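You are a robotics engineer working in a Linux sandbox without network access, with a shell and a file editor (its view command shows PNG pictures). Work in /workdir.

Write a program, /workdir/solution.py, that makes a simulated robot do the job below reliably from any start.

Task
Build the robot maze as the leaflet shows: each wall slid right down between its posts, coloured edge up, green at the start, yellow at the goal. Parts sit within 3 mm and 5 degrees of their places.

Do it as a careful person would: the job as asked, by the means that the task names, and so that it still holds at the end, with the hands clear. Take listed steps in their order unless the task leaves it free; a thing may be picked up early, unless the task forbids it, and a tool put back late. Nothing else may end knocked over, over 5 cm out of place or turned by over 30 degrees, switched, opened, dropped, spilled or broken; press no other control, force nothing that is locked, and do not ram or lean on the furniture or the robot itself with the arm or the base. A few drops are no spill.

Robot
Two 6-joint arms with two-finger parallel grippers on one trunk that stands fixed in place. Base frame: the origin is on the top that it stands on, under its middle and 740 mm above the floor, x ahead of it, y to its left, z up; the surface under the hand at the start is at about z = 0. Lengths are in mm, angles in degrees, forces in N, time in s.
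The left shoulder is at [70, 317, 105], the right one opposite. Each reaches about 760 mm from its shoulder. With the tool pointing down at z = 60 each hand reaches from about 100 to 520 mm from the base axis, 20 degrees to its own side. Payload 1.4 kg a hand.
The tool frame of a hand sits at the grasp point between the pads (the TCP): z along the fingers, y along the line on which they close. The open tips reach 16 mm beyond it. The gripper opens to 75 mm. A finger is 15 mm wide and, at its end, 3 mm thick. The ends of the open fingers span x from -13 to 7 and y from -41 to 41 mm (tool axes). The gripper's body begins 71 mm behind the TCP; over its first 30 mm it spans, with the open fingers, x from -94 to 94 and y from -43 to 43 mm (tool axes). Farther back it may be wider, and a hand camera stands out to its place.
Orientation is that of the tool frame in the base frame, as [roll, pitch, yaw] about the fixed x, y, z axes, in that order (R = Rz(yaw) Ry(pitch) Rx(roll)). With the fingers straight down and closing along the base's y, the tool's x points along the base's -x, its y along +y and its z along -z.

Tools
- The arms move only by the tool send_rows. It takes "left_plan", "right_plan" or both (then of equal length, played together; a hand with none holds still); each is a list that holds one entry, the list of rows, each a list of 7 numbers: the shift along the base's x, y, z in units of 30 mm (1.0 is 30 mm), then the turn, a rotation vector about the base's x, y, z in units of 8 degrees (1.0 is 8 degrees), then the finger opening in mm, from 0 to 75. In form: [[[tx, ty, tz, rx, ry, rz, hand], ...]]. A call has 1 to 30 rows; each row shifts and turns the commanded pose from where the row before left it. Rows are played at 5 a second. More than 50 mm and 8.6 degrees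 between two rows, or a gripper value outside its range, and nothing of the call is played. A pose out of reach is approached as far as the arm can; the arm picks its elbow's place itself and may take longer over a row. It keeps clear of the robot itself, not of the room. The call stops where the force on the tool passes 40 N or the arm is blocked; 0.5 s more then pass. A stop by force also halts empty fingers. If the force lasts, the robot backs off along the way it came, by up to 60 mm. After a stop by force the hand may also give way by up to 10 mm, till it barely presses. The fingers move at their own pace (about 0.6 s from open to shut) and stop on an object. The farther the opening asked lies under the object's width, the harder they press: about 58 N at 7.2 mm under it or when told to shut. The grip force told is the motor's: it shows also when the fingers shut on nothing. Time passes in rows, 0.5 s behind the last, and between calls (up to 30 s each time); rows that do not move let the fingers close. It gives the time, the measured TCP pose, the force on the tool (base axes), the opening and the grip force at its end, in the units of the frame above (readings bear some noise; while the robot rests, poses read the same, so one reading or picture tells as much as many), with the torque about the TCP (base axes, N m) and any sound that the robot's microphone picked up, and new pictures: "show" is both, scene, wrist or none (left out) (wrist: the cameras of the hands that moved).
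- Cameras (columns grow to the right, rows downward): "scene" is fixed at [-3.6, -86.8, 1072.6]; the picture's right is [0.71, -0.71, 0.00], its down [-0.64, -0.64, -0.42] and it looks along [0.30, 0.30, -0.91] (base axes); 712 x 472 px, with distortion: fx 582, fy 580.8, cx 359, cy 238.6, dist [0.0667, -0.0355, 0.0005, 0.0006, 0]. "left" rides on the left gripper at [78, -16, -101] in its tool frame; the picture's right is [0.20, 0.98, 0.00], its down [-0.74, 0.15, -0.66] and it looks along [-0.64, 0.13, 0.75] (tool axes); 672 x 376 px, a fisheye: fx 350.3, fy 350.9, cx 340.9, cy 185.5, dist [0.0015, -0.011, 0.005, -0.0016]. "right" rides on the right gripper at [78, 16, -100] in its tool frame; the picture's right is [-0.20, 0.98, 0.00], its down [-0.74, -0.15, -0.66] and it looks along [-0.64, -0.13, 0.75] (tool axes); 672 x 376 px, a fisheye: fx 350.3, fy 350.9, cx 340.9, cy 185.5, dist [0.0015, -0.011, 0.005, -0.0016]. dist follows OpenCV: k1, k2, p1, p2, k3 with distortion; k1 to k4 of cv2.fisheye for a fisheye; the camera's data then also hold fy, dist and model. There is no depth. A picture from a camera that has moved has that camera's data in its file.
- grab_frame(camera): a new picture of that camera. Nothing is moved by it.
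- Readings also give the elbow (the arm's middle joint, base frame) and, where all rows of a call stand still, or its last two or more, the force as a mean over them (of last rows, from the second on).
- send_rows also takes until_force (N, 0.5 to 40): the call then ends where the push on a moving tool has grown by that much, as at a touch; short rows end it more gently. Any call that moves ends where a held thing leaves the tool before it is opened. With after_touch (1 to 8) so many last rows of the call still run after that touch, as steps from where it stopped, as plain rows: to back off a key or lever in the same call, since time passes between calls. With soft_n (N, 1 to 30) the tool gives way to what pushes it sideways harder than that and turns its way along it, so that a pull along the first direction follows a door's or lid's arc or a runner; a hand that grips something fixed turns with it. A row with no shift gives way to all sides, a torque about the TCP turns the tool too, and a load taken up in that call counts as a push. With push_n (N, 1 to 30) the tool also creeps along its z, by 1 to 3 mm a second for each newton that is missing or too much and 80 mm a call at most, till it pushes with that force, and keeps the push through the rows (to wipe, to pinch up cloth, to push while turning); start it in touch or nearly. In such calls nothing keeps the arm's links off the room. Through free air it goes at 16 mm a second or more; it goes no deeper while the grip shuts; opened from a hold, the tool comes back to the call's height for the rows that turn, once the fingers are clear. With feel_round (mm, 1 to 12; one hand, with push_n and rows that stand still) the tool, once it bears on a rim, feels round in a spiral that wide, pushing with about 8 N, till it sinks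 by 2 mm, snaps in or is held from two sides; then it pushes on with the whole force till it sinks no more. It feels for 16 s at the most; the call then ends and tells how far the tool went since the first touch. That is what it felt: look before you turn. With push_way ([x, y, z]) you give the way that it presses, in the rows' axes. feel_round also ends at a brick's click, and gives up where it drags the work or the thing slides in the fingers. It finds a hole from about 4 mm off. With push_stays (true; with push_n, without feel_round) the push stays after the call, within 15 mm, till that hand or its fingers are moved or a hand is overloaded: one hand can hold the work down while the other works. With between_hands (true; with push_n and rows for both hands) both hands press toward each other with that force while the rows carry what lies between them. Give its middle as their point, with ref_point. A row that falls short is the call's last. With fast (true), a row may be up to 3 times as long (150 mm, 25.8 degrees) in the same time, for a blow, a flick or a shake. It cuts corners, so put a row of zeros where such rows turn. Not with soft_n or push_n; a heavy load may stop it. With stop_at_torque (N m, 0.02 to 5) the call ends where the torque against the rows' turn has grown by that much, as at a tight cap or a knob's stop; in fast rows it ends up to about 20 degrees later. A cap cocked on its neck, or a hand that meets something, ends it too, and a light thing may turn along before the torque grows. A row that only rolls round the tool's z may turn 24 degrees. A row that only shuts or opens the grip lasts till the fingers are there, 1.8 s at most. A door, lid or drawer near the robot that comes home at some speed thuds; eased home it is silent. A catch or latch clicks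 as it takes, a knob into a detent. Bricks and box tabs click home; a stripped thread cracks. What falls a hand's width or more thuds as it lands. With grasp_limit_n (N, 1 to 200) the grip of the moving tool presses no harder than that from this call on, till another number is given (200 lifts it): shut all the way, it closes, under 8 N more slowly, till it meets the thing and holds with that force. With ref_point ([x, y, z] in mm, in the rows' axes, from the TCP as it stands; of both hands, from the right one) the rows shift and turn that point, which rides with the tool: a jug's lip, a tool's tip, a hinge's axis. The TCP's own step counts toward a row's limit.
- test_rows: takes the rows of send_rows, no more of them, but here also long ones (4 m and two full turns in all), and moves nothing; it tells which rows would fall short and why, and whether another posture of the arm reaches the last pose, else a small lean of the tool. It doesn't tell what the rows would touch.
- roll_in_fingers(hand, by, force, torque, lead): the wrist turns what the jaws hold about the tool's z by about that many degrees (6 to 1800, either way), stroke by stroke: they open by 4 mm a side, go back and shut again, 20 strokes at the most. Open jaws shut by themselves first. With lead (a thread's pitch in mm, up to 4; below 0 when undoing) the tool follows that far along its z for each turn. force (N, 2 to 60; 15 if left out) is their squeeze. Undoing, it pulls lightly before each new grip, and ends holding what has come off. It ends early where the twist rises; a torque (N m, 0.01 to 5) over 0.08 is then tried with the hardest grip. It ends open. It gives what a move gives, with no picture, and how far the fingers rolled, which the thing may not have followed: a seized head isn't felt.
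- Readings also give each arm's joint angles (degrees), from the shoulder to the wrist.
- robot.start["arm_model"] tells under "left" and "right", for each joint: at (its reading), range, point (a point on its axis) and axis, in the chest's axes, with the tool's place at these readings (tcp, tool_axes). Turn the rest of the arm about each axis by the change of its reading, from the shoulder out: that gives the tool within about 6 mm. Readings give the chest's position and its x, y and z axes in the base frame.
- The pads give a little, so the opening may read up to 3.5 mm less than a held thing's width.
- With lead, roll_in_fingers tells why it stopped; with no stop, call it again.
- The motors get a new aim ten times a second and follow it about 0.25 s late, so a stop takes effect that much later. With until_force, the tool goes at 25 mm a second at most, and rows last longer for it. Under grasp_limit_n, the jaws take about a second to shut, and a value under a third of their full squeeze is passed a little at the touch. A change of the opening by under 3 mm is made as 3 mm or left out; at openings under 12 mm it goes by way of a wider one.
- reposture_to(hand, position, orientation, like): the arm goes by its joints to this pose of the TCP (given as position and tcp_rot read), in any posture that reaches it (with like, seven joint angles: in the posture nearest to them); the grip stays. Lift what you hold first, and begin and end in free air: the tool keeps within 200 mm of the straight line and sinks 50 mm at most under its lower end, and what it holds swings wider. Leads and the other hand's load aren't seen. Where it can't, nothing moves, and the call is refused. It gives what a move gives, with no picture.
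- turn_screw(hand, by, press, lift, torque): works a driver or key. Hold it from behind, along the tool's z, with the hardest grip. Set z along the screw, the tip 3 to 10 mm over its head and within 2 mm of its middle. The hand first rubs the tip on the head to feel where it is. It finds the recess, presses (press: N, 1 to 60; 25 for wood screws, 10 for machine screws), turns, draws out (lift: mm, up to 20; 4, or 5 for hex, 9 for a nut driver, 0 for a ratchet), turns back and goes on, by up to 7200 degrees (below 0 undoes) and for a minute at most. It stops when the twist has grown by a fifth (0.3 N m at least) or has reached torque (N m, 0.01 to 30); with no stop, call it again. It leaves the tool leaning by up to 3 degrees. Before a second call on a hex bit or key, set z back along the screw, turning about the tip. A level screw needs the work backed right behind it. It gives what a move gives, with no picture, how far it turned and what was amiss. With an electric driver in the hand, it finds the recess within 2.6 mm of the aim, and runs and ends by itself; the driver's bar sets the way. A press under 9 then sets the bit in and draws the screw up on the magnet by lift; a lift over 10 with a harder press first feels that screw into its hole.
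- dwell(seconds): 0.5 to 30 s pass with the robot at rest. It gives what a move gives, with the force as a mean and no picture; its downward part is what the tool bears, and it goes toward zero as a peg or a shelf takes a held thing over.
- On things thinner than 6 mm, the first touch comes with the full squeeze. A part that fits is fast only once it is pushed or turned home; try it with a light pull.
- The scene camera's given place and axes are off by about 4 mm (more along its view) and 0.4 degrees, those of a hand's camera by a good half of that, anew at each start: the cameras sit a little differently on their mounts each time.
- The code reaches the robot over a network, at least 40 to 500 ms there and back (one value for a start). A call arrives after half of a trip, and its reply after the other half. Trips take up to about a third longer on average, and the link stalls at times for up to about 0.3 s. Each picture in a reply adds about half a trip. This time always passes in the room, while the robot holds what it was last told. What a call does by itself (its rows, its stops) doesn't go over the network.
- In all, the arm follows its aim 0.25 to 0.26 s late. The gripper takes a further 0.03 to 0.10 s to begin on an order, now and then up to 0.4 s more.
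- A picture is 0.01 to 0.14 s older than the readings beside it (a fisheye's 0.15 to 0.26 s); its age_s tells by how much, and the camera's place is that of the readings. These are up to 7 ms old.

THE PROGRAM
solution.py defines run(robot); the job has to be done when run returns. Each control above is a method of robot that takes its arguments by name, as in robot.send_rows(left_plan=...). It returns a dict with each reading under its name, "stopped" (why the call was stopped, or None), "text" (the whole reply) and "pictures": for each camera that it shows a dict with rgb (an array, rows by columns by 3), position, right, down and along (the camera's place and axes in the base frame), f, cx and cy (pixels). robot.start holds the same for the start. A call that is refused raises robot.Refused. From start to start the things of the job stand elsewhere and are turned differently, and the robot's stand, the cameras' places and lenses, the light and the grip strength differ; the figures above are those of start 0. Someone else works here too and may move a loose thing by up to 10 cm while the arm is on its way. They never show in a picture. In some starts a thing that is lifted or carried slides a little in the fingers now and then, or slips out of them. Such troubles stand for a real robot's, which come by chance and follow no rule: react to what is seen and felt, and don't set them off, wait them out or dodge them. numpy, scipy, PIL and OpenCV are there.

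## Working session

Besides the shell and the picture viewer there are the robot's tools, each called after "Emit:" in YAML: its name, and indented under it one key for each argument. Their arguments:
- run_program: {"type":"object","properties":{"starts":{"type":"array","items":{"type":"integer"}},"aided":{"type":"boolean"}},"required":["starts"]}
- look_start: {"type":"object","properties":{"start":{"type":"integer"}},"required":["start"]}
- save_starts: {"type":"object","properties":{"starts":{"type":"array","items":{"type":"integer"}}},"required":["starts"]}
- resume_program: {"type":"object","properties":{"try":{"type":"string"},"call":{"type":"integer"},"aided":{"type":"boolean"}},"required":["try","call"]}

Start 0 reads:
time: 0.0
left_position: [160.6, 541.5, 128.0]
left_tcp_rot: [179.4, -0.4, -179.9]
left_force: [0.3, 0.7, -0.1]
left_torque: [0.02, 0.0, 0.01]
left_opening: 75.0
left_gripper_force: 0.0
left_joint angles: [-58.7, 1.8, 0.0, 102.2, 75.8, 90.6, -58.6]
left_elbow: [75.0, 323.8, 369.0]
right_position: [398.8, -295.1, 129.0]
right_tcp_rot: [179.5, -0.9, 179.9]
right_force: [0.5, -0.5, 1.0]
right_torque: [0.01, -0.03, -0.03]
right_opening: 75.0
right_gripper_force: 0.1
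right_joint angles: [0.5, 26.0, 0.0, 71.9, 83.0, 89.5, 0.6]
right_elbow: [195.9, -299.0, 342.0]
chest position: [-0.2, 0.1, 105.0]
chest axes: [[1.0, 0.0, 0.0], [0.0, 1.0, 0.0], [0.0, 0.0, 1.0]]
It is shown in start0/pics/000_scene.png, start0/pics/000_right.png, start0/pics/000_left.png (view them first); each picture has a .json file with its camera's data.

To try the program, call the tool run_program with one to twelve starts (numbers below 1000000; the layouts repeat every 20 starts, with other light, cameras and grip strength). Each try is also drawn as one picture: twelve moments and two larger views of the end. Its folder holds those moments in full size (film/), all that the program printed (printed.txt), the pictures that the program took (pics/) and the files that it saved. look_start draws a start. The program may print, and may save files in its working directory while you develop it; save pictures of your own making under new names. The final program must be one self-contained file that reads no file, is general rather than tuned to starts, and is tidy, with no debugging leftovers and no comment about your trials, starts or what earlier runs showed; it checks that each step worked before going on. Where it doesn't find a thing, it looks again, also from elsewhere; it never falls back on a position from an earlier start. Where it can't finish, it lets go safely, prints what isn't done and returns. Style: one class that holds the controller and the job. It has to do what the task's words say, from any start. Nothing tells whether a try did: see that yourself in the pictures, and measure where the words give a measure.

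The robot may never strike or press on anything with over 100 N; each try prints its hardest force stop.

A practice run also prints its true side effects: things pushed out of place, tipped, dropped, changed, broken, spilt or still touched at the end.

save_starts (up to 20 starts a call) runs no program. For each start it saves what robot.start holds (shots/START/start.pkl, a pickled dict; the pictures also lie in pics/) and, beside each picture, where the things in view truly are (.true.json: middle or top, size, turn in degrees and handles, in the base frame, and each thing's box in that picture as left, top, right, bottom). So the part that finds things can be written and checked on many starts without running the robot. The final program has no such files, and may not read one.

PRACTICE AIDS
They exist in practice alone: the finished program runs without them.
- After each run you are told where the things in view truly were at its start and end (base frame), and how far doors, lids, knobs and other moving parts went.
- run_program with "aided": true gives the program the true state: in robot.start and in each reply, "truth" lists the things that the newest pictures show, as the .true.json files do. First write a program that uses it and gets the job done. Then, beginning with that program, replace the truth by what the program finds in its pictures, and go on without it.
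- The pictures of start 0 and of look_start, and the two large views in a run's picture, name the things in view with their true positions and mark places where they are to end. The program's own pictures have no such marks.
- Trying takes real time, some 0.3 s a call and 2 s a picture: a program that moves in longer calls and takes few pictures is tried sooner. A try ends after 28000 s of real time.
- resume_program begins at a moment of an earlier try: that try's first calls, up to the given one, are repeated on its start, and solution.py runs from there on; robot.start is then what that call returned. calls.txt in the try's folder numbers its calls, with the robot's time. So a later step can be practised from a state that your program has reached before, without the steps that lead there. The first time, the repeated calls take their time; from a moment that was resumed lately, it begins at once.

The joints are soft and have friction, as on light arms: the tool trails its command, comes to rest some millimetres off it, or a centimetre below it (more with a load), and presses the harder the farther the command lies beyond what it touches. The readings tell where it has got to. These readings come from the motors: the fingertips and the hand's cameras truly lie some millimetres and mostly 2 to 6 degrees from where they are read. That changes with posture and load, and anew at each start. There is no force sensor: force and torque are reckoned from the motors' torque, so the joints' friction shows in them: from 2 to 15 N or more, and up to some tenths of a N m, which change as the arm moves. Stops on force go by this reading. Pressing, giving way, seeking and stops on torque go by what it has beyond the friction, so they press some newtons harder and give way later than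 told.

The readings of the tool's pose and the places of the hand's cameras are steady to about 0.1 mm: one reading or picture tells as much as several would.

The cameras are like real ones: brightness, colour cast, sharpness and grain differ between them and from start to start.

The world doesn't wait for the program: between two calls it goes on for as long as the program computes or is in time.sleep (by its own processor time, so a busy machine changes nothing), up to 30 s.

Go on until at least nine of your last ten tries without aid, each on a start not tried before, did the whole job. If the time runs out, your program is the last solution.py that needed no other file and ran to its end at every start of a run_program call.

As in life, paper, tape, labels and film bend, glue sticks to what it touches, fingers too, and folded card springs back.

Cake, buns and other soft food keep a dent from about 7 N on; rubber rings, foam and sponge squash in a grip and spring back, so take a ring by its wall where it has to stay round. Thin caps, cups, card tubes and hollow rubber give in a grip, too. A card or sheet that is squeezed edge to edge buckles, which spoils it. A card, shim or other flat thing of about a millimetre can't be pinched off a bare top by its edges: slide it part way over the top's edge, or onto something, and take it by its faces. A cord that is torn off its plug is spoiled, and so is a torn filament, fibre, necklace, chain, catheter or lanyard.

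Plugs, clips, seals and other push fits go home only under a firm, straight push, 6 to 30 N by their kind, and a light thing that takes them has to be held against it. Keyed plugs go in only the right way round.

```bash
cd /workdir; ls -laR . | head -50; cat start0/pics/*.json; nproc; free -g; python3 -c "import cv2, numpy, scipy; print(cv2.__version__, numpy.__version__, scipy.__version__)"
```

```text
.:
total 16
drwxr-xr-x  4 agent agent 4096 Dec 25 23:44 .
drwxr-xr-x 22 root  root  4096 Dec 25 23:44 ..
drwxr-xr-x  2 agent agent 4096 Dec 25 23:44 pics
drwxr-xr-x  3 agent agent 4096 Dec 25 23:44 start0

./pics:
total 8
drwxr-xr-x 2 agent agent 4096 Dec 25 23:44 .
drwxr-xr-x 4 agent agent 4096 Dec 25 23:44 ..

./start0:
total 12
drwxr-xr-x 3 agent agent 4096 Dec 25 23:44 .
drwxr-xr-x 4 agent agent 4096 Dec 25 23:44 ..
drwxr-xr-x 2 agent agent 4096 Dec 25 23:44 pics

./start0/pics:
total 1156
drwxr-xr-x 2 agent agent   4096 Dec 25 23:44 .
drwxr-xr-x 3 agent agent   4096 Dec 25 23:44 ..
-rw-r--r-- 1 agent agent    269 Jan  1  1970 000_left.json
-rw-r--r-- 1 agent agent 277953 Jan  1  1970 000_left.png
-rw-r--r-- 1 agent agent    271 Jan  1  1970 000_right.json
-rw-r--r-- 1 agent agent 334891 Jan  1  1970 000_right.png
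-rw-r--r-- 1 agent agent    273 Jan  1  1970 000_scene.json
-rw-r--r-- 1 agent agent 548860 Jan  1  1970 000_scene.png
{"position": [83.0, 524.6, 229.4], "right": [-0.2038, 0.9789, 0.0103], "down": [0.7423, 0.1476, 0.6536], "along": [0.6384, 0.1409, -0.7568], "f": 350.3, "cx": 340.9, "cy": 185.5, "fy": 350.9, "dist": [0.0015, -0.011, 0.005, -0.0016], "model": "fisheye", "age_s": 0.195}{"position": [322.2, -279.0, 231.0], "right": [0.2053, 0.9787, 0.0044], "down": [0.7472, -0.1596, 0.6451], "along": [0.6321, -0.1291, -0.764], "f": 350.3, "cx": 340.9, "cy": 185.5, "fy": 350.9, "dist": [0.0015, -0.011, 0.005, -0.0016], "model": "fisheye", "age_s": 0.222}{"position": [-3.6, -86.8, 1072.6], "right": [0.7088, -0.7054, 0.0], "down": [-0.6395, -0.6426, -0.4221], "along": [0.2977, 0.2992, -0.9066], "f": 582.0, "cx": 359.0, "cy": 238.6, "fy": 580.8, "dist": [0.0667, -0.0355, 0.0005, 0.0006, 0], "model": "radial", "age_s": 0.027}2
               total        used        free      shared  buff/cache   available
Mem:               3           0           3           0           0           3
Swap:              0           0           0
4.12.0 2.3.5 1.16.1
```

View /workdir/start0/pics/000_scene.png

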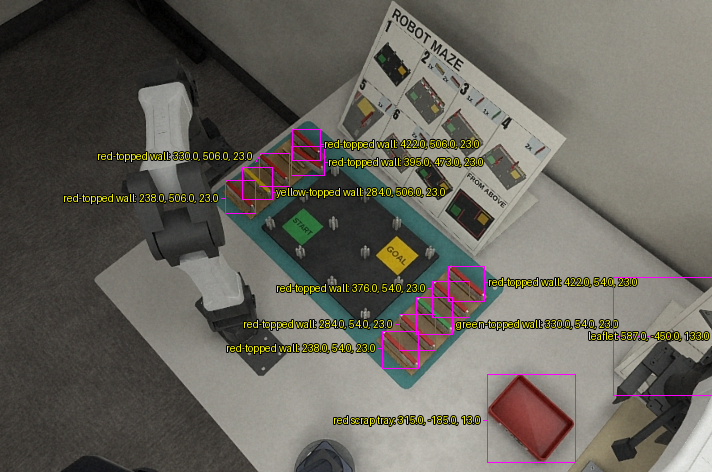

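View /workdir/start0/pics/000_right.png

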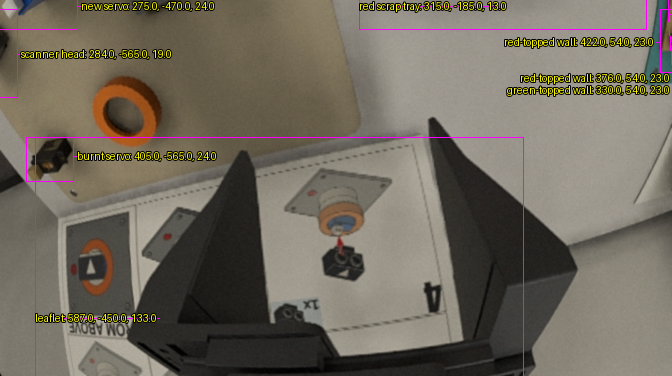

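View /workdir/start0/pics/000_left.png

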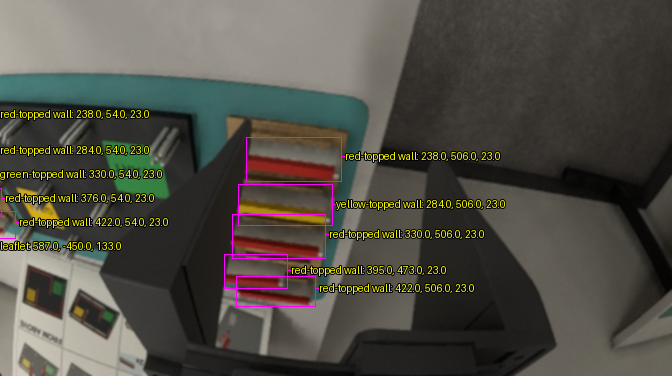

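Emit:
save_starts:
  starts: [0,1,2,3,4,5,6,7,8,9,10,11,12,13,14,15,16,17,18,19]

```text
shots/0: start.pkl, pics/000_scene.true.json, pics/000_right.true.json, pics/000_left.true.json
shots/1: start.pkl, pics/000_scene.true.json, pics/000_right.true.json, pics/000_left.true.json
shots/2: start.pkl, pics/000_scene.true.json, pics/000_right.true.json, pics/000_left.true.json
shots/3: start.pkl, pics/000_scene.true.json, pics/000_right.true.json, pics/000_left.true.json
shots/4: start.pkl, pics/000_scene.true.json, pics/000_right.true.json, pics/000_left.true.json
shots/5: start.pkl, pics/000_scene.true.json, pics/000_right.true.json, pics/000_left.true.json
shots/6: start.pkl, pics/000_scene.true.json, pics/000_right.true.json, pics/000_left.true.json
shots/7: start.pkl, pics/000_scene.true.json, pics/000_right.true.json, pics/000_left.true.json
shots/8: start.pkl, pics/000_scene.true.json, pics/000_right.true.json, pics/000_left.true.json
shots/9: start.pkl, pics/000_scene.true.json, pics/000_right.true.json, pics/000_left.true.json
shots/10: start.pkl, pics/000_scene.true.json, pics/000_right.true.json, pics/000_left.true.json
shots/11: start.pkl, pics/000_scene.true.json, pics/000_right.true.json, pics/000_left.true.json
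shots/12: start.pkl, pics/000_scene.true.json, pics/000_right.true.json, pics/000_left.true.json
shots/13: start.pkl, pics/000_scene.true.json, pics/000_right.true.json, pics/000_left.true.json
shots/14: start.pkl, pics/000_scene.true.json, pics/000_right.true.json, pics/000_left.true.json
shots/15: start.pkl, pics/000_scene.true.json, pics/000_right.true.json, pics/000_left.true.json
shots/16: start.pkl, pics/000_scene.true.json, pics/000_right.true.json, pics/000_left.true.json
shots/17: start.pkl, pics/000_scene.true.json, pics/000_right.true.json, pics/000_left.true.json
shots/18: start.pkl, pics/000_scene.true.json, pics/000_right.true.json, pics/000_left.true.json
shots/19: start.pkl, pics/000_scene.true.json, pics/000_right.true.json, pics/000_left.true.json
```

```bash
cd /workdir; ls -R shots/0; cat shots/0/pics/000_scene.true.json; python3 -c "
import pickle
d=pickle.load(open('shots/0/start.pkl','rb'))
for k,v in d.items():
    if k=='pictures':
        for c,p in v.items(): print(c,{a:(b.shape if a=='rgb' else b) for a,b in p.items()})
    else: print(k,v)
"
```

```text
shots/0:
pics
start.pkl

shots/0/pics:
000_left.json
000_left.png
000_left.true.json
000_right.json
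000_right.png
000_right.true.json
000_scene.json
000_scene.png
000_scene.true.json
{"time_s": 0.0, "things": [{"name": "red-topped wall", "centre": [238.0, 506.0, 23.0], "size": [84.0, 8.0, 32.0], "yaw": -90.0, "tilt": 0, "foot_top_z": [7.0, 39.0], "box": [225, 180, 255, 213]}, {"name": "red-topped wall", "centre": [284.0, 54.0, 23.0], "size": [84.0, 8.0, 32.0], "yaw": -90.0, "tilt": 0, "foot_top_z": [7.0, 39.0], "box": [399, 314, 435, 350]}, {"name": "red-topped wall", "centre": [330.0, 506.0, 23.0], "size": [84.0, 8.0, 32.0], "yaw": -90.0, "tilt": 0, "foot_top_z": [7.0, 39.0], "box": [259, 153, 289, 186]}, {"name": "red-topped wall", "centre": [376.0, 54.0, 23.0], "size": [84.0, 8.0, 32.0], "yaw": -90.0, "tilt": 0, "foot_top_z": [7.0, 39.0], "box": [432, 281, 469, 317]}, {"name": "yellow-topped wall", "centre": [284.0, 506.0, 23.0], "size": [84.0, 8.0, 32.0], "yaw": -90.0, "tilt": 0, "foot_top_z": [7.0, 39.0], "box": [242, 167, 272, 199]}, {"name": "green-topped wall", "centre": [330.0, 54.0, 23.0], "size": [84.0, 8.0, 32.0], "yaw": -90.0, "tilt": 0, "foot_top_z": [7.0, 39.0], "box": [416, 297, 452, 334]}, {"name": "red-topped wall", "centre": [395.0, 473.0, 23.0], "size": [84.0, 8.0, 32.0], "yaw": 98.0, "tilt": 0, "foot_top_z": [7.0, 39.0], "box": [291, 146, 324, 175]}, {"name": "red-topped wall", "centre": [422.0, 506.0, 23.0], "size": [84.0, 8.0, 32.0], "yaw": -90.0, "tilt": 0, "foot_top_z": [7.0, 39.0], "box": [292, 129, 320, 160]}, {"name": "red-topped wall", "centre": [238.0, 54.0, 23.0], "size": [84.0, 8.0, 32.0], "yaw": -90.0, "tilt": 0, "foot_top_z": [7.0, 39.0], "box": [382, 331, 418, 368]}, {"name": "red-topped wall", "centre": [422.0, 54.0, 23.0], "size": [84.0, 8.0, 32.0], "yaw": -90.0, "tilt": 0, "foot_top_z": [7.0, 39.0], "box": [448, 266, 484, 301]}, {"name":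 "red scrap tray", "centre": [315.0, -185.0, 13.0], "size": [120.0, 90.0, 26.0], "yaw": -90.0, "tilt": 0, "foot_top_z": [0.0, 26.0], "box": [487, 374, 575, 462]}, {"name": "new servo", "centre": [275.0, -470.0, 24.0], "size": [46.0, 16.0, 44.0], "yaw": -82.0, "tilt": 0, "foot_top_z": [2.0, 46.0]}, {"name": "leaflet", "centre": [587.0, -450.0, 133.0], "size": [420.0, 193.0, 265.0], "yaw": -90.0, "tilt": 0, "foot_top_z": [0.0, 265.0], "box": [613, 277, 724, 395]}, {"name": "burnt servo", "centre": [405.0, -565.0, 24.0], "size": [46.0, 16.0, 44.0], "yaw": -102.0, "tilt": 0, "foot_top_z": [2.0, 46.0]}, {"name": "scanner head", "centre": [284.0, -565.0, 19.0], "size": [48.0, 29.0, 34.0], "yaw": -75.0, "tilt": 0, "foot_top_z": [2.0, 36.0]}]}stopped None
text time: 0.0
left_position: [160.6, 541.5, 128.0]
left_tcp_rot: [179.4, -0.4, -179.9]
left_force: [0.3, 0.7, -0.1]
left_torque: [0.02, 0.0, 0.01]
left_opening: 75.0
left_gripper_force: 0.0
left_joint angles: [-58.7, 1.8, 0.0, 102.2, 75.8, 90.6, -58.6]
left_elbow: [75.0, 323.8, 369.0]
right_position: [398.8, -295.1, 129.0]
right_tcp_rot: [179.5, -0.9, 179.9]
right_force: [0.5, -0.5, 1.0]
right_torque: [0.01, -0.03, -0.03]
right_opening: 75.0
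right_gripper_force: 0.1
right_joint angles: [0.5, 26.0, 0.0, 71.9, 83.0, 89.5, 0.6]
right_elbow: [195.9, -299.0, 342.0]
chest position: [-0.2, 0.1, 105.0]
chest axes: [[1.0, 0.0, 0.0], [0.0, 1.0, 0.0], [0.0, 0.0, 1.0]]
time 0.0
left_position [160.6, 541.5, 128.0]
left_tcp_rot [179.4, -0.4, -179.9]
left_force [0.3, 0.7, -0.1]
left_torque [0.02, 0.0, 0.01]
left_opening 75.0
left_gripper_force 0.0
left_joint angles [-58.7, 1.8, 0.0, 102.2, 75.8, 90.6, -58.6]
left_elbow [75.0, 323.8, 369.0]
right_position [398.8, -295.1, 129.0]
right_tcp_rot [179.5, -0.9, 179.9]
right_force [0.5, -0.5, 1.0]
right_torque [0.01, -0.03, -0.03]
right_opening 75.0
right_gripper_force 0.1
right_joint angles [0.5, 26.0, 0.0, 71.9, 83.0, 89.5, 0.6]
right_elbow [195.9, -299.0, 342.0]
chest position [-0.2, 0.1, 105.0]
chest axes [[1.0, 0.0, 0.0], [0.0, 1.0, 0.0], [0.0, 0.0, 1.0]]
scene {'position': array([  -3.6,  -86.8, 1072.6]), 'right': array([ 0.7088, -0.7054,  0.    ]), 'down': array([-0.6395, -0.6426, -0.4221]), 'along': array([ 0.2977,  0.2992, -0.9066]), 'f': 582.0, 'cx': 359.0, 'cy': 238.6, 'fy': 580.8, 'dist': array([ 0.0667, -0.0355,  0.0005,  0.0006,  0.    ]), 'model': 'radial', 'age_s': 0.027, 'rgb': (472, 712, 3)}
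right {'position': array([ 322.2, -279. ,  231. ]), 'right': array([0.2053, 0.9787, 0.0044]), 'down': array([ 0.7472, -0.1596,  0.6451]), 'along': array([ 0.6321, -0.1291, -0.764 ]), 'f': 350.3, 'cx': 340.9, 'cy': 185.5, 'fy': 350.9, 'dist': array([ 0.0015, -0.011 ,  0.005 , -0.0016]), 'model': 'fisheye', 'age_s': 0.222, 'rgb': (376, 672, 3)}
left {'position': array([ 83. , 524.6, 229.4]), 'right': array([-0.2038,  0.9789,  0.0103]), 'down': array([0.7423, 0.1476, 0.6536]), 'along': array([ 0.6384,  0.1409, -0.7568]), 'f': 350.3, 'cx': 340.9, 'cy': 185.5, 'fy': 350.9, 'dist': array([ 0.0015, -0.011 ,  0.005 , -0.0016]), 'model': 'fisheye', 'age_s': 0.195, 'rgb': (376, 672, 3)}
arm_model {'left': {'at': [-58.74, 1.76, 0.0, 102.2, 75.75, 90.62, -58.65], 'range': [[-148.0, 173.0], [-88.0, 118.0], [0.0, 0.0], [2.0, 175.0], [-88.0, 88.0], [2.0, 178.0], [-118.0, 118.0]], 'point': [[60.0, 300.0, -40.9], [70.4, 317.1, 0.0], [70.4, 317.1, 0.0], [74.6, 324.0, 263.9], [205.5, 539.6, 263.1], [226.2, 573.7, 189.3], [205.5, 540.3, 153.8]], 'axis': [[0.0, 0.0, -1.0], [-0.8548, 0.519, 0.0], [0.0, 0.0, 0.0], [-0.8548, 0.519, 0.0], [-0.8548, 0.519, 0.0], [0.519, 0.8548, 0.0051], [0.0066, -0.01, 0.9999]], 'slides': [False, False, False, False, False, False, False], 'tcp': [160.6, 541.5, 23.1], 'tool_axes': [[-1.0, -0.0016, 0.0066], [-0.0015, 1.0, 0.01], [-0.0066, 0.01, -0.9999]]}, 'right': {'at': [0.51, 25.95, 0.0, 71.87, 83.02, 89.54, 0.62], 'range': [[-148.0, 173.0], [-88.0, 118.0], [0.0, 0.0], [2.0, 175.0], [-88.0, 88.0], [2.0, 178.0], [-118.0, 118.0]], 'point': [[60.0, -300.0, -40.9], [80.0, -299.8, 0.0], [80.0, -299.8, 0.0], [195.5, -298.8, 237.4], [446.4, -296.5, 263.5], [484.8, -296.2, 188.9], [444.8, -296.3, 154.2]], 'axis': [[0.0, 0.0, 1.0], [-0.0089, 1.0, 0.0], [0.0, 0.0, 0.0], [-0.0089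, 1.0, 0.0], [-0.0089, 1.0, 0.0], [-0.9999, -0.0089, 0.0148], [-0.0149, 0.0079, -0.9999]], 'slides': [False, False, False, False, False, False, False], 'tcp': [398.8, -295.2, 23.9], 'tool_axes': [[-0.9999, 0.0018, 0.0149], [0.0019, 1.0, 0.0079], [-0.0149, 0.0079, -0.9999]]}}
```

View /workdir/shots/0/pics/000_scene.png

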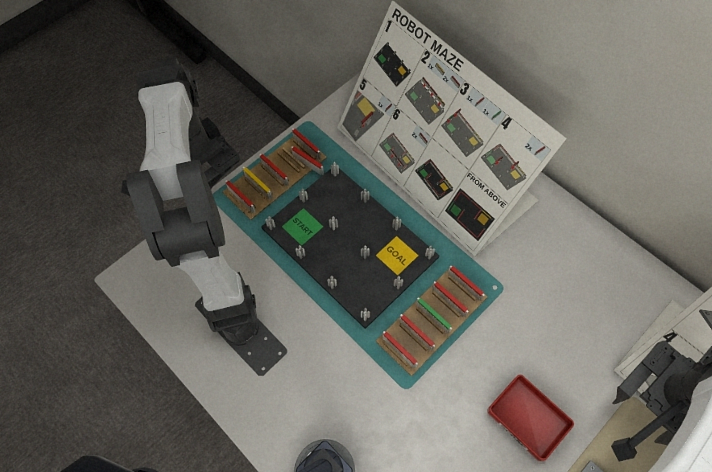

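```bash
cd /workdir; mkdir -p tmp; python3 -c "
import cv2, numpy as np
im=cv2.imread('shots/0/pics/000_scene.png')
cv2.imwrite('tmp/a.png',cv2.resize(im[0:270,320:590],None,fx=4,fy=4,interpolation=cv2.INTER_CUBIC))
cv2.imwrite('tmp/b.png',cv2.resize(im[110:400,200:520],None,fx=4,fy=4,interpolation=cv2.INTER_CUBIC))
for g in range(0,20,4):
    ims=[cv2.imread(f'shots/{i}/pics/000_scene.png') for i in range(g,g+4)]
    print([i.shape for i in ims])
    cv2.imwrite(f'tmp/m{g}.png',np.vstack([np.hstack(ims[:2]),np.hstack(ims[2:])]))
"
python3 -c "
import json,pickle
for i in range(20):
    d=pickle.load(open(f'shots/{i}/start.pkl','rb'))
    print(i,d['left_position'],d['left_tcp_rot'],d['right_position'],d['pictures']['scene']['position'], d['chest position'])
    t=json.load(open(f'shots/{i}/pics/000_scene.true.json'))
    for th in t['things']:
        if 'wall' in th['name']: print('   ',th['name'][:6],th['centre'],th['yaw'],th['tilt'],th['size'])
        else: print('      ',th['name'],th['centre'],th['yaw'])
"
```

```text
[(472, 712, 3), (472, 712, 3), (472, 712, 3), (472, 712, 3)]
[(472, 712, 3), (472, 712, 3), (472, 712, 3), (472, 712, 3)]
[(472, 712, 3), (472, 712, 3), (472, 712, 3), (472, 712, 3)]
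[(472, 712, 3), (472, 712, 3), (472, 712, 3), (472, 712, 3)]
[(472, 712, 3), (472, 712, 3), (472, 712, 3), (472, 712, 3)]
0 [160.6, 541.5, 128.0] [179.4, -0.4, -179.9] [398.8, -295.1, 129.0] [  -3.6  -86.8 1072.6] [-0.2, 0.1, 105.0]
    red-to [238.0, 506.0, 23.0] -90.0 0 [84.0, 8.0, 32.0]
    red-to [284.0, 54.0, 23.0] -90.0 0 [84.0, 8.0, 32.0]
    red-to [330.0, 506.0, 23.0] -90.0 0 [84.0, 8.0, 32.0]
    red-to [376.0, 54.0, 23.0] -90.0 0 [84.0, 8.0, 32.0]
    yellow [284.0, 506.0, 23.0] -90.0 0 [84.0, 8.0, 32.0]
    green- [330.0, 54.0, 23.0] -90.0 0 [84.0, 8.0, 32.0]
    red-to [395.0, 473.0, 23.0] 98.0 0 [84.0, 8.0, 32.0]
    red-to [422.0, 506.0, 23.0] -90.0 0 [84.0, 8.0, 32.0]
    red-to [238.0, 54.0, 23.0] -90.0 0 [84.0, 8.0, 32.0]
    red-to [422.0, 54.0, 23.0] -90.0 0 [84.0, 8.0, 32.0]
       red scrap tray [315.0, -185.0, 13.0] -90.0
       new servo [275.0, -470.0, 24.0] -82.0
       leaflet [587.0, -450.0, 133.0] -90.0
       burnt servo [405.0, -565.0, 24.0] -102.0
       scanner head [284.0, -565.0, 19.0] -75.0
1 [189.6, 628.5, 119.6] [179.2, -0.3, -179.8] [396.9, -295.7, 124.5] [  -2.9  -50.3 1073.9] [0.0, -0.1, 104.9]
    red-to [238.0, 506.0, 23.0] -90.0 0 [84.0, 8.0, 32.0]
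    red-to [284.0, 54.0, 23.0] -90.0 0 [84.0, 8.0, 32.0]
    red-to [330.0, 506.0, 23.0] -90.0 0 [84.0, 8.0, 32.0]
    red-to [376.0, 54.0, 23.0] -90.0 0 [84.0, 8.0, 32.0]
    yellow [284.0, 506.0, 23.0] -90.0 0 [84.0, 8.0, 32.0]
    green- [330.0, 54.0, 23.0] -90.0 0 [84.0, 8.0, 32.0]
    red-to [376.0, 506.0, 23.0] -90.0 0 [84.0, 8.0, 32.0]
    red-to [422.0, 506.0, 23.0] -90.0 0 [84.0, 8.0, 32.0]
    red-to [238.0, 54.0, 23.0] -90.0 0 [84.0, 8.0, 32.0]
    red-to [422.0, 54.0, 23.0] -90.0 0 [84.0, 8.0, 32.0]
       red scrap tray [315.0, -185.0, 13.0] -90.0
       new servo [275.0, -470.0, 24.0] -82.0
       leaflet [587.0, -450.0, 133.0] -90.0
       burnt servo [405.0, -565.0, 24.0] -102.0
       scanner head [284.0, -565.0, 19.0] -75.0
2 [189.4, 627.8, 120.9] [179.4, -0.4, -179.9] [394.6, -296.0, 126.0] [  26.2  -73.9 1070. ] [0.1, 0.2, 105.1]
    red-to [238.0, 506.0, 23.0] -90.0 0 [84.0, 8.0, 32.0]
    red-to [284.0, 54.0, 23.0] -90.0 0 [84.0, 8.0, 32.0]
    red-to [330.0, 506.0, 23.0] -90.0 0 [84.0, 8.0, 32.0]
    red-to [376.0, 54.0, 23.0] -90.0 0 [84.0, 8.0, 32.0]
    yellow [284.0, 506.0, 23.0] -90.0 0 [84.0, 8.0, 32.0]
    green- [330.0, 54.0, 23.0] -90.0 0 [84.0, 8.0, 32.0]
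    red-to [376.0, 506.0, 23.0] -90.0 0 [84.0, 8.0, 32.0]
    red-to [422.0, 506.0, 23.0] -90.0 0 [84.0, 8.0, 32.0]
    red-to [238.0, 54.0, 23.0] -90.0 0 [84.0, 8.0, 32.0]
    red-to [422.0, 54.0, 23.0] -90.0 0 [84.0, 8.0, 32.0]
       red scrap tray [315.0, -185.0, 13.0] -90.0
       new servo [275.0, -470.0, 24.0] -82.0
       leaflet [587.0, -450.0, 133.0] -90.0
       burnt servo [405.0, -565.0, 24.0] -102.0
       scanner head [284.0, -565.0, 19.0] -75.0
3 [189.7, 628.3, 119.2] [179.3, -0.3, -179.9] [398.2, -295.5, 124.1] [ -40.2  -63.7 1090.1] [-0.0, 0.0, 104.9]
    red-to [188.0, 506.0, 23.0] -90.0 0 [84.0, 8.0, 32.0]
    red-to [234.0, 54.0, 23.0] -90.0 0 [84.0, 8.0, 32.0]
    red-to [280.0, 506.0, 23.0] -90.0 0 [84.0, 8.0, 32.0]
    red-to [326.0, 54.0, 23.0] -90.0 0 [84.0, 8.0, 32.0]
    yellow [234.0, 506.0, 23.0] -90.0 0 [84.0, 8.0, 32.0]
    green- [280.0, 54.0, 23.0] -90.0 0 [84.0, 8.0, 32.0]
    red-to [326.0, 506.0, 23.0] -90.0 0 [84.0, 8.0, 32.0]
    red-to [372.0, 506.0, 23.0] -90.0 0 [84.0, 8.0, 32.0]
    red-to [188.0, 54.0, 23.0] -90.0 0 [84.0, 8.0, 32.0]
    red-to [372.0, 54.0, 23.0] -90.0 0 [84.0, 8.0, 32.0]
       leaflet [537.0, -450.0, 133.0] -90.0
       red scrap tray [265.0, -185.0, 13.0] -90.0
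       new servo [225.0, -470.0, 24.0] -82.0
       burnt servo [355.0, -565.0, 24.0] -102.0
       scanner head [234.0, -565.0, 19.0] -75.0
4 [160.2, 540.8, 125.5] [179.5, -0.6, -179.9] [397.8, -295.5, 124.6] [   5.   -58.9 1080. ] [0.1, 0.2, 105.0]
    red-to [238.0, 506.0, 23.0] -90.0 0 [84.0, 8.0, 32.0]
    red-to [284.0, 54.0, 23.0] -90.0 0 [84.0, 8.0, 32.0]
    red-to [330.0, 506.0, 23.0] -90.0 0 [84.0, 8.0, 32.0]
    red-to [376.0, 54.0, 23.0] -90.0 0 [84.0, 8.0, 32.0]
    yellow [284.0, 506.0, 23.0] -90.0 0 [84.0, 8.0, 32.0]
    green- [330.0, 54.0, 23.0] -90.0 0 [84.0, 8.0, 32.0]
    red-to [376.0, 506.0, 23.0] -90.0 0 [84.0, 8.0, 32.0]
    red-to [422.0, 506.0, 23.0] -90.0 0 [84.0, 8.0, 32.0]
    red-to [238.0, 54.0, 23.0] -90.0 0 [84.0, 8.0, 32.0]
    red-to [422.0, 54.0, 23.0] -90.0 0 [84.0, 8.0, 32.0]
       red scrap tray [315.0, -185.0, 13.0] -90.0
       new servo [275.0, -470.0, 24.0] -82.0
       leaflet [587.0, -450.0, 133.0] -90.0
       burnt servo [405.0, -565.0, 24.0] -102.0
       scanner head [284.0, -565.0, 19.0] -75.0
5 [190.0, 628.1, 120.1] [179.4, 0.0, -179.8] [397.6, -295.1, 124.6] [  68.7  -58.7 1091.9] [-0.1, -0.1, 105.1]
    red-to [238.0, 506.0, 23.0] -90.0 0 [84.0, 8.0, 32.0]
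    red-to [284.0, 54.0, 23.0] -90.0 0 [84.0, 8.0, 32.0]
    red-to [330.0, 506.0, 23.0] -90.0 0 [84.0, 8.0, 32.0]
    red-to [376.0, 54.0, 23.0] -90.0 0 [84.0, 8.0, 32.0]
    yellow [284.0, 506.0, 23.0] -90.0 0 [84.0, 8.0, 32.0]
    green- [330.0, 54.0, 23.0] -90.0 0 [84.0, 8.0, 32.0]
    red-to [376.0, 506.0, 23.0] -90.0 0 [84.0, 8.0, 32.0]
    red-to [422.0, 506.0, 23.0] -90.0 0 [84.0, 8.0, 32.0]
    red-to [238.0, 54.0, 23.0] -90.0 0 [84.0, 8.0, 32.0]
    red-to [422.0, 54.0, 23.0] -90.0 0 [84.0, 8.0, 32.0]
       red scrap tray [315.0, -185.0, 13.0] -90.0
       new servo [275.0, -470.0, 24.0] -82.0
       leaflet [587.0, -450.0, 133.0] -90.0
       burnt servo [405.0, -565.0, 24.0] -102.0
       scanner head [284.0, -565.0, 19.0] -75.0
6 [189.7, 627.9, 120.0] [179.4, -0.1, -179.9] [397.8, -295.7, 124.4] [ -76.6 -150.3 1399.1] [-0.1, 0.0, 104.9]
    red-to [238.0, 506.0, 23.0] -90.0 0 [84.0, 8.0, 32.0]
    red-to [284.0, 54.0, 23.0] -90.0 0 [84.0, 8.0, 32.0]
    red-to [330.0, 506.0, 23.0] -90.0 0 [84.0, 8.0, 32.0]
    red-to [376.0, 54.0, 23.0] -90.0 0 [84.0, 8.0, 32.0]
    yellow [284.0, 506.0, 23.0] -90.0 0 [84.0, 8.0, 32.0]
    green- [330.0, 54.0, 23.0] -90.0 0 [84.0, 8.0, 32.0]
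    red-to [376.0, 506.0, 23.0] -90.0 0 [84.0, 8.0, 32.0]
    red-to [422.0, 506.0, 23.0] -90.0 0 [84.0, 8.0, 32.0]
    red-to [238.0, 54.0, 23.0] -90.0 0 [84.0, 8.0, 32.0]
    red-to [422.0, 54.0, 23.0] -90.0 0 [84.0, 8.0, 32.0]
       red scrap tray [315.0, -185.0, 13.0] -90.0
       new servo [275.0, -470.0, 24.0] -82.0
       leaflet [587.0, -450.0, 133.0] -90.0
       burnt servo [405.0, -565.0, 24.0] -102.0
       scanner head [284.0, -565.0, 19.0] -75.0
7 [189.5, 629.0, 119.2] [179.3, -0.3, -179.9] [396.7, -295.7, 124.4] [ -13.7   10.4 1083.5] [-0.1, 0.1, 105.0]
    red-to [238.0, 506.0, 23.0] -90.0 0 [84.0, 8.0, 32.0]
    red-to [284.0, 54.0, 23.0] -90.0 0 [84.0, 8.0, 32.0]
    red-to [330.0, 506.0, 23.0] -90.0 0 [84.0, 8.0, 32.0]
    red-to [376.0, 54.0, 23.0] -90.0 0 [84.0, 8.0, 32.0]
    yellow [284.0, 506.0, 23.0] -90.0 0 [84.0, 8.0, 32.0]
    green- [330.0, 54.0, 23.0] -90.0 0 [84.0, 8.0, 32.0]
    red-to [376.0, 506.0, 23.0] -90.0 0 [84.0, 8.0, 32.0]
    red-to [422.0, 506.0, 23.0] -90.0 0 [84.0, 8.0, 32.0]
    red-to [238.0, 54.0, 23.0] -90.0 0 [84.0, 8.0, 32.0]
    red-to [422.0, 54.0, 23.0] -90.0 0 [84.0, 8.0, 32.0]
       red scrap tray [315.0, -185.0, 13.0] -90.0
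       new servo [275.0, -470.0, 24.0] -82.0
       leaflet [587.0, -450.0, 133.0] -90.0
       burnt servo [405.0, -565.0, 24.0] -102.0
       scanner head [284.0, -565.0, 19.0] -75.0
8 [189.6, 628.3, 118.8] [179.4, -0.2, -179.8] [396.6, -295.8, 124.3] [ -51.1 -156.3 1409.4] [0.2, -0.1, 105.0]
    red-to [238.0, 506.0, 23.0] -90.0 0 [84.0, 8.0, 32.0]
    red-to [284.0, 54.0, 23.0] -90.0 0 [84.0, 8.0, 32.0]
    red-to [330.0, 506.0, 23.0] -90.0 0 [84.0, 8.0, 32.0]
    red-to [376.0, 54.0, 23.0] -90.0 0 [84.0, 8.0, 32.0]
    yellow [284.0, 506.0, 23.0] -90.0 0 [84.0, 8.0, 32.0]
    green- [330.0, 54.0, 23.0] -90.0 0 [84.0, 8.0, 32.0]
    red-to [376.0, 506.0, 23.0] -90.0 0 [84.0, 8.0, 32.0]
    red-to [422.0, 506.0, 23.0] -90.0 0 [84.0, 8.0, 32.0]
    red-to [238.0, 54.0, 23.0] -90.0 0 [84.0, 8.0, 32.0]
    red-to [422.0, 54.0, 23.0] -90.0 0 [84.0, 8.0, 32.0]
       red scrap tray [315.0, -185.0, 13.0] -90.0
       new servo [275.0, -470.0, 24.0] -82.0
       leaflet [587.0, -450.0, 133.0] -90.0
       burnt servo [405.0, -565.0, 24.0] -102.0
       scanner head [284.0, -565.0, 19.0] -75.0
9 [188.9, 626.7, 95.0] [179.6, -0.4, -179.9] [392.7, -296.2, 126.5] [  71.9  -72.4 1077.5] [0.1, 0.2, 105.0]
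    red-to [238.0, 506.0, 23.0] -90.0 0 [84.0, 8.0, 32.0]
    red-to [284.0, 54.0, 23.0] -90.0 0 [84.0, 8.0, 32.0]
    red-to [330.0, 506.0, 23.0] -90.0 0 [84.0, 8.0, 32.0]
    red-to [376.0, 54.0, 23.0] -90.0 0 [84.0, 8.0, 32.0]
    yellow [284.0, 506.0, 23.0] -90.0 0 [84.0, 8.0, 32.0]
    green- [330.0, 54.0, 23.0] -90.0 0 [84.0, 8.0, 32.0]
    red-to [376.0, 506.0, 23.0] -90.0 0 [84.0, 8.0, 32.0]
    red-to [422.0, 506.0, 23.0] -90.0 0 [84.0, 8.0, 32.0]
    red-to [238.0, 54.0, 23.0] -90.0 0 [84.0, 8.0, 32.0]
    red-to [422.0, 54.0, 23.0] -90.0 0 [84.0, 8.0, 32.0]
       red scrap tray [315.0, -185.0, 13.0] -90.0
       new servo [275.0, -470.0, 24.0] -82.0
       leaflet [587.0, -450.0, 133.0] -90.0
       burnt servo [405.0, -565.0, 24.0] -102.0
       scanner head [284.0, -565.0, 19.0] -75.0
10 [189.9, 628.7, 119.8] [179.2, -0.2, -179.9] [394.9, -295.4, 125.1] [-119.8 -314.6  911.4] [0.3, -0.0, 104.9]
    red-to [238.0, 506.0, 23.0] -90.0 0 [84.0, 8.0, 32.0]
    red-to [284.0, 54.0, 23.0] -90.0 0 [84.0, 8.0, 32.0]
    red-to [330.0, 506.0, 23.0] -90.0 0 [84.0, 8.0, 32.0]
    red-to [376.0, 54.0, 23.0] -90.0 0 [84.0, 8.0, 32.0]
    yellow [284.0, 506.0, 23.0] -90.0 0 [84.0, 8.0, 32.0]
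    green- [330.0, 54.0, 23.0] -90.0 0 [84.0, 8.0, 32.0]
    red-to [376.0, 506.0, 23.0] -90.0 0 [84.0, 8.0, 32.0]
    red-to [422.0, 506.0, 23.0] -90.0 0 [84.0, 8.0, 32.0]
    red-to [238.0, 54.0, 23.0] -90.0 0 [84.0, 8.0, 32.0]
    red-to [422.0, 54.0, 23.0] -90.0 0 [84.0, 8.0, 32.0]
       red scrap tray [315.0, -185.0, 13.0] -90.0
       new servo [275.0, -470.0, 24.0] -82.0
       leaflet [587.0, -450.0, 133.0] -90.0
       burnt servo [405.0, -565.0, 24.0] -102.0
       scanner head [284.0, -565.0, 19.0] -75.0
11 [161.0, 541.7, 123.6] [179.3, -0.3, -179.8] [393.2, -296.1, 127.6] [ 1.0000e+00 -1.7200e+01  1.0909e+03] [-0.1, -0.0, 104.9]
    red-to [238.0, 506.0, 23.0] -90.0 0 [84.0, 8.0, 32.0]
    red-to [284.0, 54.0, 23.0] -90.0 0 [84.0, 8.0, 32.0]
    red-to [330.0, 506.0, 23.0] -90.0 0 [84.0, 8.0, 32.0]
    red-to [376.0, 54.0, 23.0] -90.0 0 [84.0, 8.0, 32.0]
    yellow [284.0, 506.0, 23.0] -90.0 0 [84.0, 8.0, 32.0]
    green- [330.0, 54.0, 23.0] -90.0 0 [84.0, 8.0, 32.0]
    red-to [376.0, 506.0, 23.0] -90.0 0 [84.0, 8.0, 32.0]
    red-to [422.0, 506.0, 23.0] -90.0 0 [84.0, 8.0, 32.0]
    red-to [238.0, 54.0, 23.0] -90.0 0 [84.0, 8.0, 32.0]
    red-to [422.0, 54.0, 23.0] -90.0 0 [84.0, 8.0, 32.0]
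       red scrap tray [315.0, -185.0, 13.0] -90.0
       new servo [275.0, -470.0, 24.0] -82.0
       leaflet [587.0, -450.0, 133.0] -90.0
       burnt servo [405.0, -565.0, 24.0] -102.0
       scanner head [284.0, -565.0, 19.0] -75.0
12 [189.7, 628.8, 118.6] [179.2, -0.2, -179.8] [397.5, -296.0, 124.4] [-236.7 -505.3  660.8] [0.1, 0.1, 105.1]
    red-to [238.0, 506.0, 23.0] -90.0 0 [84.0, 8.0, 32.0]
    red-to [284.0, 54.0, 23.0] -90.0 0 [84.0, 8.0, 32.0]
    red-to [330.0, 506.0, 23.0] -90.0 0 [84.0, 8.0, 32.0]
    red-to [376.0, 54.0, 23.0] -90.0 0 [84.0, 8.0, 32.0]
    yellow [284.0, 506.0, 23.0] -90.0 0 [84.0, 8.0, 32.0]
    green- [330.0, 54.0, 23.0] -90.0 0 [84.0, 8.0, 32.0]
    red-to [376.0, 506.0, 23.0] -90.0 0 [84.0, 8.0, 32.0]
    red-to [422.0, 506.0, 23.0] -90.0 0 [84.0, 8.0, 32.0]
    red-to [238.0, 54.0, 23.0] -90.0 0 [84.0, 8.0, 32.0]
    red-to [422.0, 54.0, 23.0] -90.0 0 [84.0, 8.0, 32.0]
       red scrap tray [315.0, -185.0, 13.0] -90.0
       new servo [275.0, -470.0, 24.0] -82.0
       leaflet [587.0, -450.0, 133.0] -90.0
       burnt servo [405.0, -565.0, 24.0] -102.0
       scanner head [284.0, -565.0, 19.0] -75.0
13 [161.6, 541.7, 125.5] [179.3, -0.1, -180.0] [398.8, -296.1, 127.2] [  17.1  -51.2 1087. ] [-0.2, 0.2, 105.1]
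    red-to [206.0, 510.0, 23.0] 96.0 0 [84.0, 8.0, 32.0]
    red-to [234.0, 54.0, 23.0] -90.0 0 [84.0, 8.0, 32.0]
    red-to [280.0, 506.0, 23.0] -90.0 0 [84.0, 8.0, 32.0]
    red-to [326.0, 54.0, 23.0] -90.0 0 [84.0, 8.0, 32.0]
    yellow [234.0, 506.0, 23.0] -90.0 0 [84.0, 8.0, 32.0]
    green- [280.0, 54.0, 23.0] -90.0 0 [84.0, 8.0, 32.0]
    red-to [326.0, 506.0, 23.0] -90.0 0 [84.0, 8.0, 32.0]
    red-to [372.0, 506.0, 23.0] -90.0 0 [84.0, 8.0, 32.0]
    red-to [188.0, 54.0, 23.0] -90.0 0 [84.0, 8.0, 32.0]
    red-to [372.0, 54.0, 23.0] -90.0 0 [84.0, 8.0, 32.0]
       leaflet [537.0, -450.0, 133.0] -90.0
       red scrap tray [265.0, -185.0, 13.0] -90.0
       new servo [225.0, -470.0, 24.0] -82.0
       burnt servo [355.0, -565.0, 24.0] -102.0
       scanner head [234.0, -565.0, 19.0] -75.0
14 [190.1, 628.6, 118.9] [179.4, 0.0, -179.8] [398.4, -295.4, 124.4] [  34.  -160.3 1082.1] [0.1, 0.1, 105.2]
    red-to [188.0, 506.0, 23.0] -90.0 0 [84.0, 8.0, 32.0]
    red-to [234.0, 54.0, 23.0] -90.0 0 [84.0, 8.0, 32.0]
    red-to [280.0, 506.0, 23.0] -90.0 0 [84.0, 8.0, 32.0]
    red-to [326.0, 54.0, 23.0] -90.0 0 [84.0, 8.0, 32.0]
    yellow [234.0, 506.0, 23.0] -90.0 0 [84.0, 8.0, 32.0]
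    green- [280.0, 54.0, 23.0] -90.0 0 [84.0, 8.0, 32.0]
    red-to [326.0, 506.0, 23.0] -90.0 0 [84.0, 8.0, 32.0]
    red-to [372.0, 506.0, 23.0] -90.0 0 [84.0, 8.0, 32.0]
    red-to [188.0, 54.0, 23.0] -90.0 0 [84.0, 8.0, 32.0]
    red-to [372.0, 54.0, 23.0] -90.0 0 [84.0, 8.0, 32.0]
       leaflet [537.0, -450.0, 133.0] -90.0
       red scrap tray [265.0, -185.0, 13.0] -90.0
       new servo [225.0, -470.0, 24.0] -82.0
       burnt servo [355.0, -565.0, 24.0] -102.0
       scanner head [234.0, -565.0, 19.0] -75.0
15 [190.3, 628.6, 120.9] [179.2, -0.1, -179.8] [396.9, -295.8, 124.1] [  67.5   69.3 1113.8] [0.0, 0.0, 105.0]
    red-to [238.0, 506.0, 23.0] -90.0 0 [84.0, 8.0, 32.0]
    red-to [284.0, 54.0, 23.0] -90.0 0 [84.0, 8.0, 32.0]
    red-to [330.0, 506.0, 23.0] -90.0 0 [84.0, 8.0, 32.0]
    red-to [376.0, 54.0, 23.0] -90.0 0 [84.0, 8.0, 32.0]
    yellow [284.0, 506.0, 23.0] -90.0 0 [84.0, 8.0, 32.0]
    green- [330.0, 54.0, 23.0] -90.0 0 [84.0, 8.0, 32.0]
    red-to [376.0, 506.0, 23.0] -90.0 0 [84.0, 8.0, 32.0]
    red-to [422.0, 506.0, 23.0] -90.0 0 [84.0, 8.0, 32.0]
    red-to [238.0, 54.0, 23.0] -90.0 0 [84.0, 8.0, 32.0]
    red-to [422.0, 54.0, 23.0] -90.0 0 [84.0, 8.0, 32.0]
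       red scrap tray [315.0, -185.0, 13.0] -90.0
       new servo [275.0, -470.0, 24.0] -82.0
       leaflet [587.0, -450.0, 133.0] -90.0
       burnt servo [405.0, -565.0, 24.0] -102.0
       scanner head [284.0, -565.0, 19.0] -75.0
16 [190.1, 627.7, 111.9] [179.5, -0.1, -179.8] [398.2, -296.0, 123.7] [  25.5   85.9 1107.2] [-0.0, 0.1, 104.9]
    red-to [238.0, 506.0, 23.0] -90.0 0 [84.0, 8.0, 32.0]
    red-to [284.0, 54.0, 23.0] -90.0 0 [84.0, 8.0, 32.0]
    red-to [330.0, 506.0, 23.0] -90.0 0 [84.0, 8.0, 32.0]
    red-to [376.0, 54.0, 23.0] -90.0 0 [84.0, 8.0, 32.0]
    yellow [284.0, 506.0, 23.0] -90.0 0 [84.0, 8.0, 32.0]
    green- [330.0, 54.0, 23.0] -90.0 0 [84.0, 8.0, 32.0]
    red-to [376.0, 506.0, 23.0] -90.0 0 [84.0, 8.0, 32.0]
    red-to [422.0, 506.0, 23.0] -90.0 0 [84.0, 8.0, 32.0]
    red-to [238.0, 54.0, 23.0] -90.0 0 [84.0, 8.0, 32.0]
    red-to [406.0, 29.0, 23.0] 90.0 0 [84.0, 8.0, 32.0]
       red scrap tray [315.0, -185.0, 13.0] -90.0
       new servo [275.0, -470.0, 24.0] -82.0
       leaflet [587.0, -450.0, 133.0] -90.0
       burnt servo [405.0, -565.0, 24.0] -102.0
       scanner head [284.0, -565.0, 19.0] -75.0
17 [161.1, 541.3, 123.6] [179.6, -0.1, -179.7] [397.3, -296.3, 124.4] [ -58.1 -391.   906.9] [-0.1, 0.0, 104.8]
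    red-to [238.0, 506.0, 23.0] -90.0 0 [84.0, 8.0, 32.0]
    red-to [284.0, 54.0, 23.0] -90.0 0 [84.0, 8.0, 32.0]
    red-to [330.0, 506.0, 23.0] -90.0 0 [84.0, 8.0, 32.0]
    red-to [376.0, 54.0, 23.0] -90.0 0 [84.0, 8.0, 32.0]
    yellow [284.0, 506.0, 23.0] -90.0 0 [84.0, 8.0, 32.0]
    green- [330.0, 54.0, 23.0] -90.0 0 [84.0, 8.0, 32.0]
    red-to [376.0, 506.0, 23.0] -90.0 0 [84.0, 8.0, 32.0]
    red-to [422.0, 506.0, 23.0] -90.0 0 [84.0, 8.0, 32.0]
    red-to [238.0, 54.0, 23.0] -90.0 0 [84.0, 8.0, 32.0]
    red-to [422.0, 54.0, 23.0] -90.0 0 [84.0, 8.0, 32.0]
       red scrap tray [315.0, -185.0, 13.0] -90.0
       new servo [275.0, -470.0, 24.0] -82.0
       leaflet [587.0, -450.0, 133.0] -90.0
       burnt servo [405.0, -565.0, 24.0] -102.0
       scanner head [284.0, -565.0, 19.0] -75.0
18 [189.7, 628.7, 119.4] [179.2, -0.3, -179.7] [396.8, -295.3, 124.4] [  -7.2   66.2 1105. ] [-0.1, -0.0, 105.0]
    red-to [238.0, 506.0, 23.0] -90.0 0 [84.0, 8.0, 32.0]
    red-to [284.0, 54.0, 23.0] -90.0 0 [84.0, 8.0, 32.0]
    red-to [330.0, 506.0, 23.0] -90.0 0 [84.0, 8.0, 32.0]
    red-to [376.0, 54.0, 23.0] -90.0 0 [84.0, 8.0, 32.0]
    yellow [284.0, 506.0, 23.0] -90.0 0 [84.0, 8.0, 32.0]
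    green- [330.0, 54.0, 23.0] -90.0 0 [84.0, 8.0, 32.0]
    red-to [376.0, 506.0, 23.0] -90.0 0 [84.0, 8.0, 32.0]
    red-to [422.0, 506.0, 23.0] -90.0 0 [84.0, 8.0, 32.0]
    red-to [238.0, 54.0, 23.0] -90.0 0 [84.0, 8.0, 32.0]
    red-to [422.0, 54.0, 23.0] -90.0 0 [84.0, 8.0, 32.0]
       red scrap tray [315.0, -185.0, 13.0] -90.0
       new servo [275.0, -470.0, 24.0] -82.0
       leaflet [587.0, -450.0, 133.0] -90.0
       burnt servo [405.0, -565.0, 24.0] -102.0
       scanner head [284.0, -565.0, 19.0] -75.0
19 [189.6, 628.3, 119.3] [179.3, -0.2, -179.8] [397.1, -295.8, 124.6] [  55.5  -96.  1081.5] [0.1, 0.0, 104.9]
    red-to [238.0, 506.0, 23.0] -90.0 0 [84.0, 8.0, 32.0]
    red-to [284.0, 54.0, 23.0] -90.0 0 [84.0, 8.0, 32.0]
    red-to [330.0, 506.0, 23.0] -90.0 0 [84.0, 8.0, 32.0]
    red-to [376.0, 54.0, 23.0] -90.0 0 [84.0, 8.0, 32.0]
    yellow [284.0, 506.0, 23.0] -90.0 0 [84.0, 8.0, 32.0]
    green- [330.0, 54.0, 23.0] -90.0 0 [84.0, 8.0, 32.0]
    red-to [376.0, 506.0, 23.0] -90.0 0 [84.0, 8.0, 32.0]
    red-to [422.0, 506.0, 23.0] -90.0 0 [84.0, 8.0, 32.0]
    red-to [238.0, 54.0, 23.0] -90.0 0 [84.0, 8.0, 32.0]
    red-to [422.0, 54.0, 23.0] -90.0 0 [84.0, 8.0, 32.0]
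       red scrap tray [315.0, -185.0, 13.0] -90.0
       new servo [275.0, -470.0, 24.0] -82.0
       leaflet [587.0, -450.0, 133.0] -90.0
       burnt servo [405.0, -565.0, 24.0] -102.0
       scanner head [284.0, -565.0, 19.0] -75.0
```

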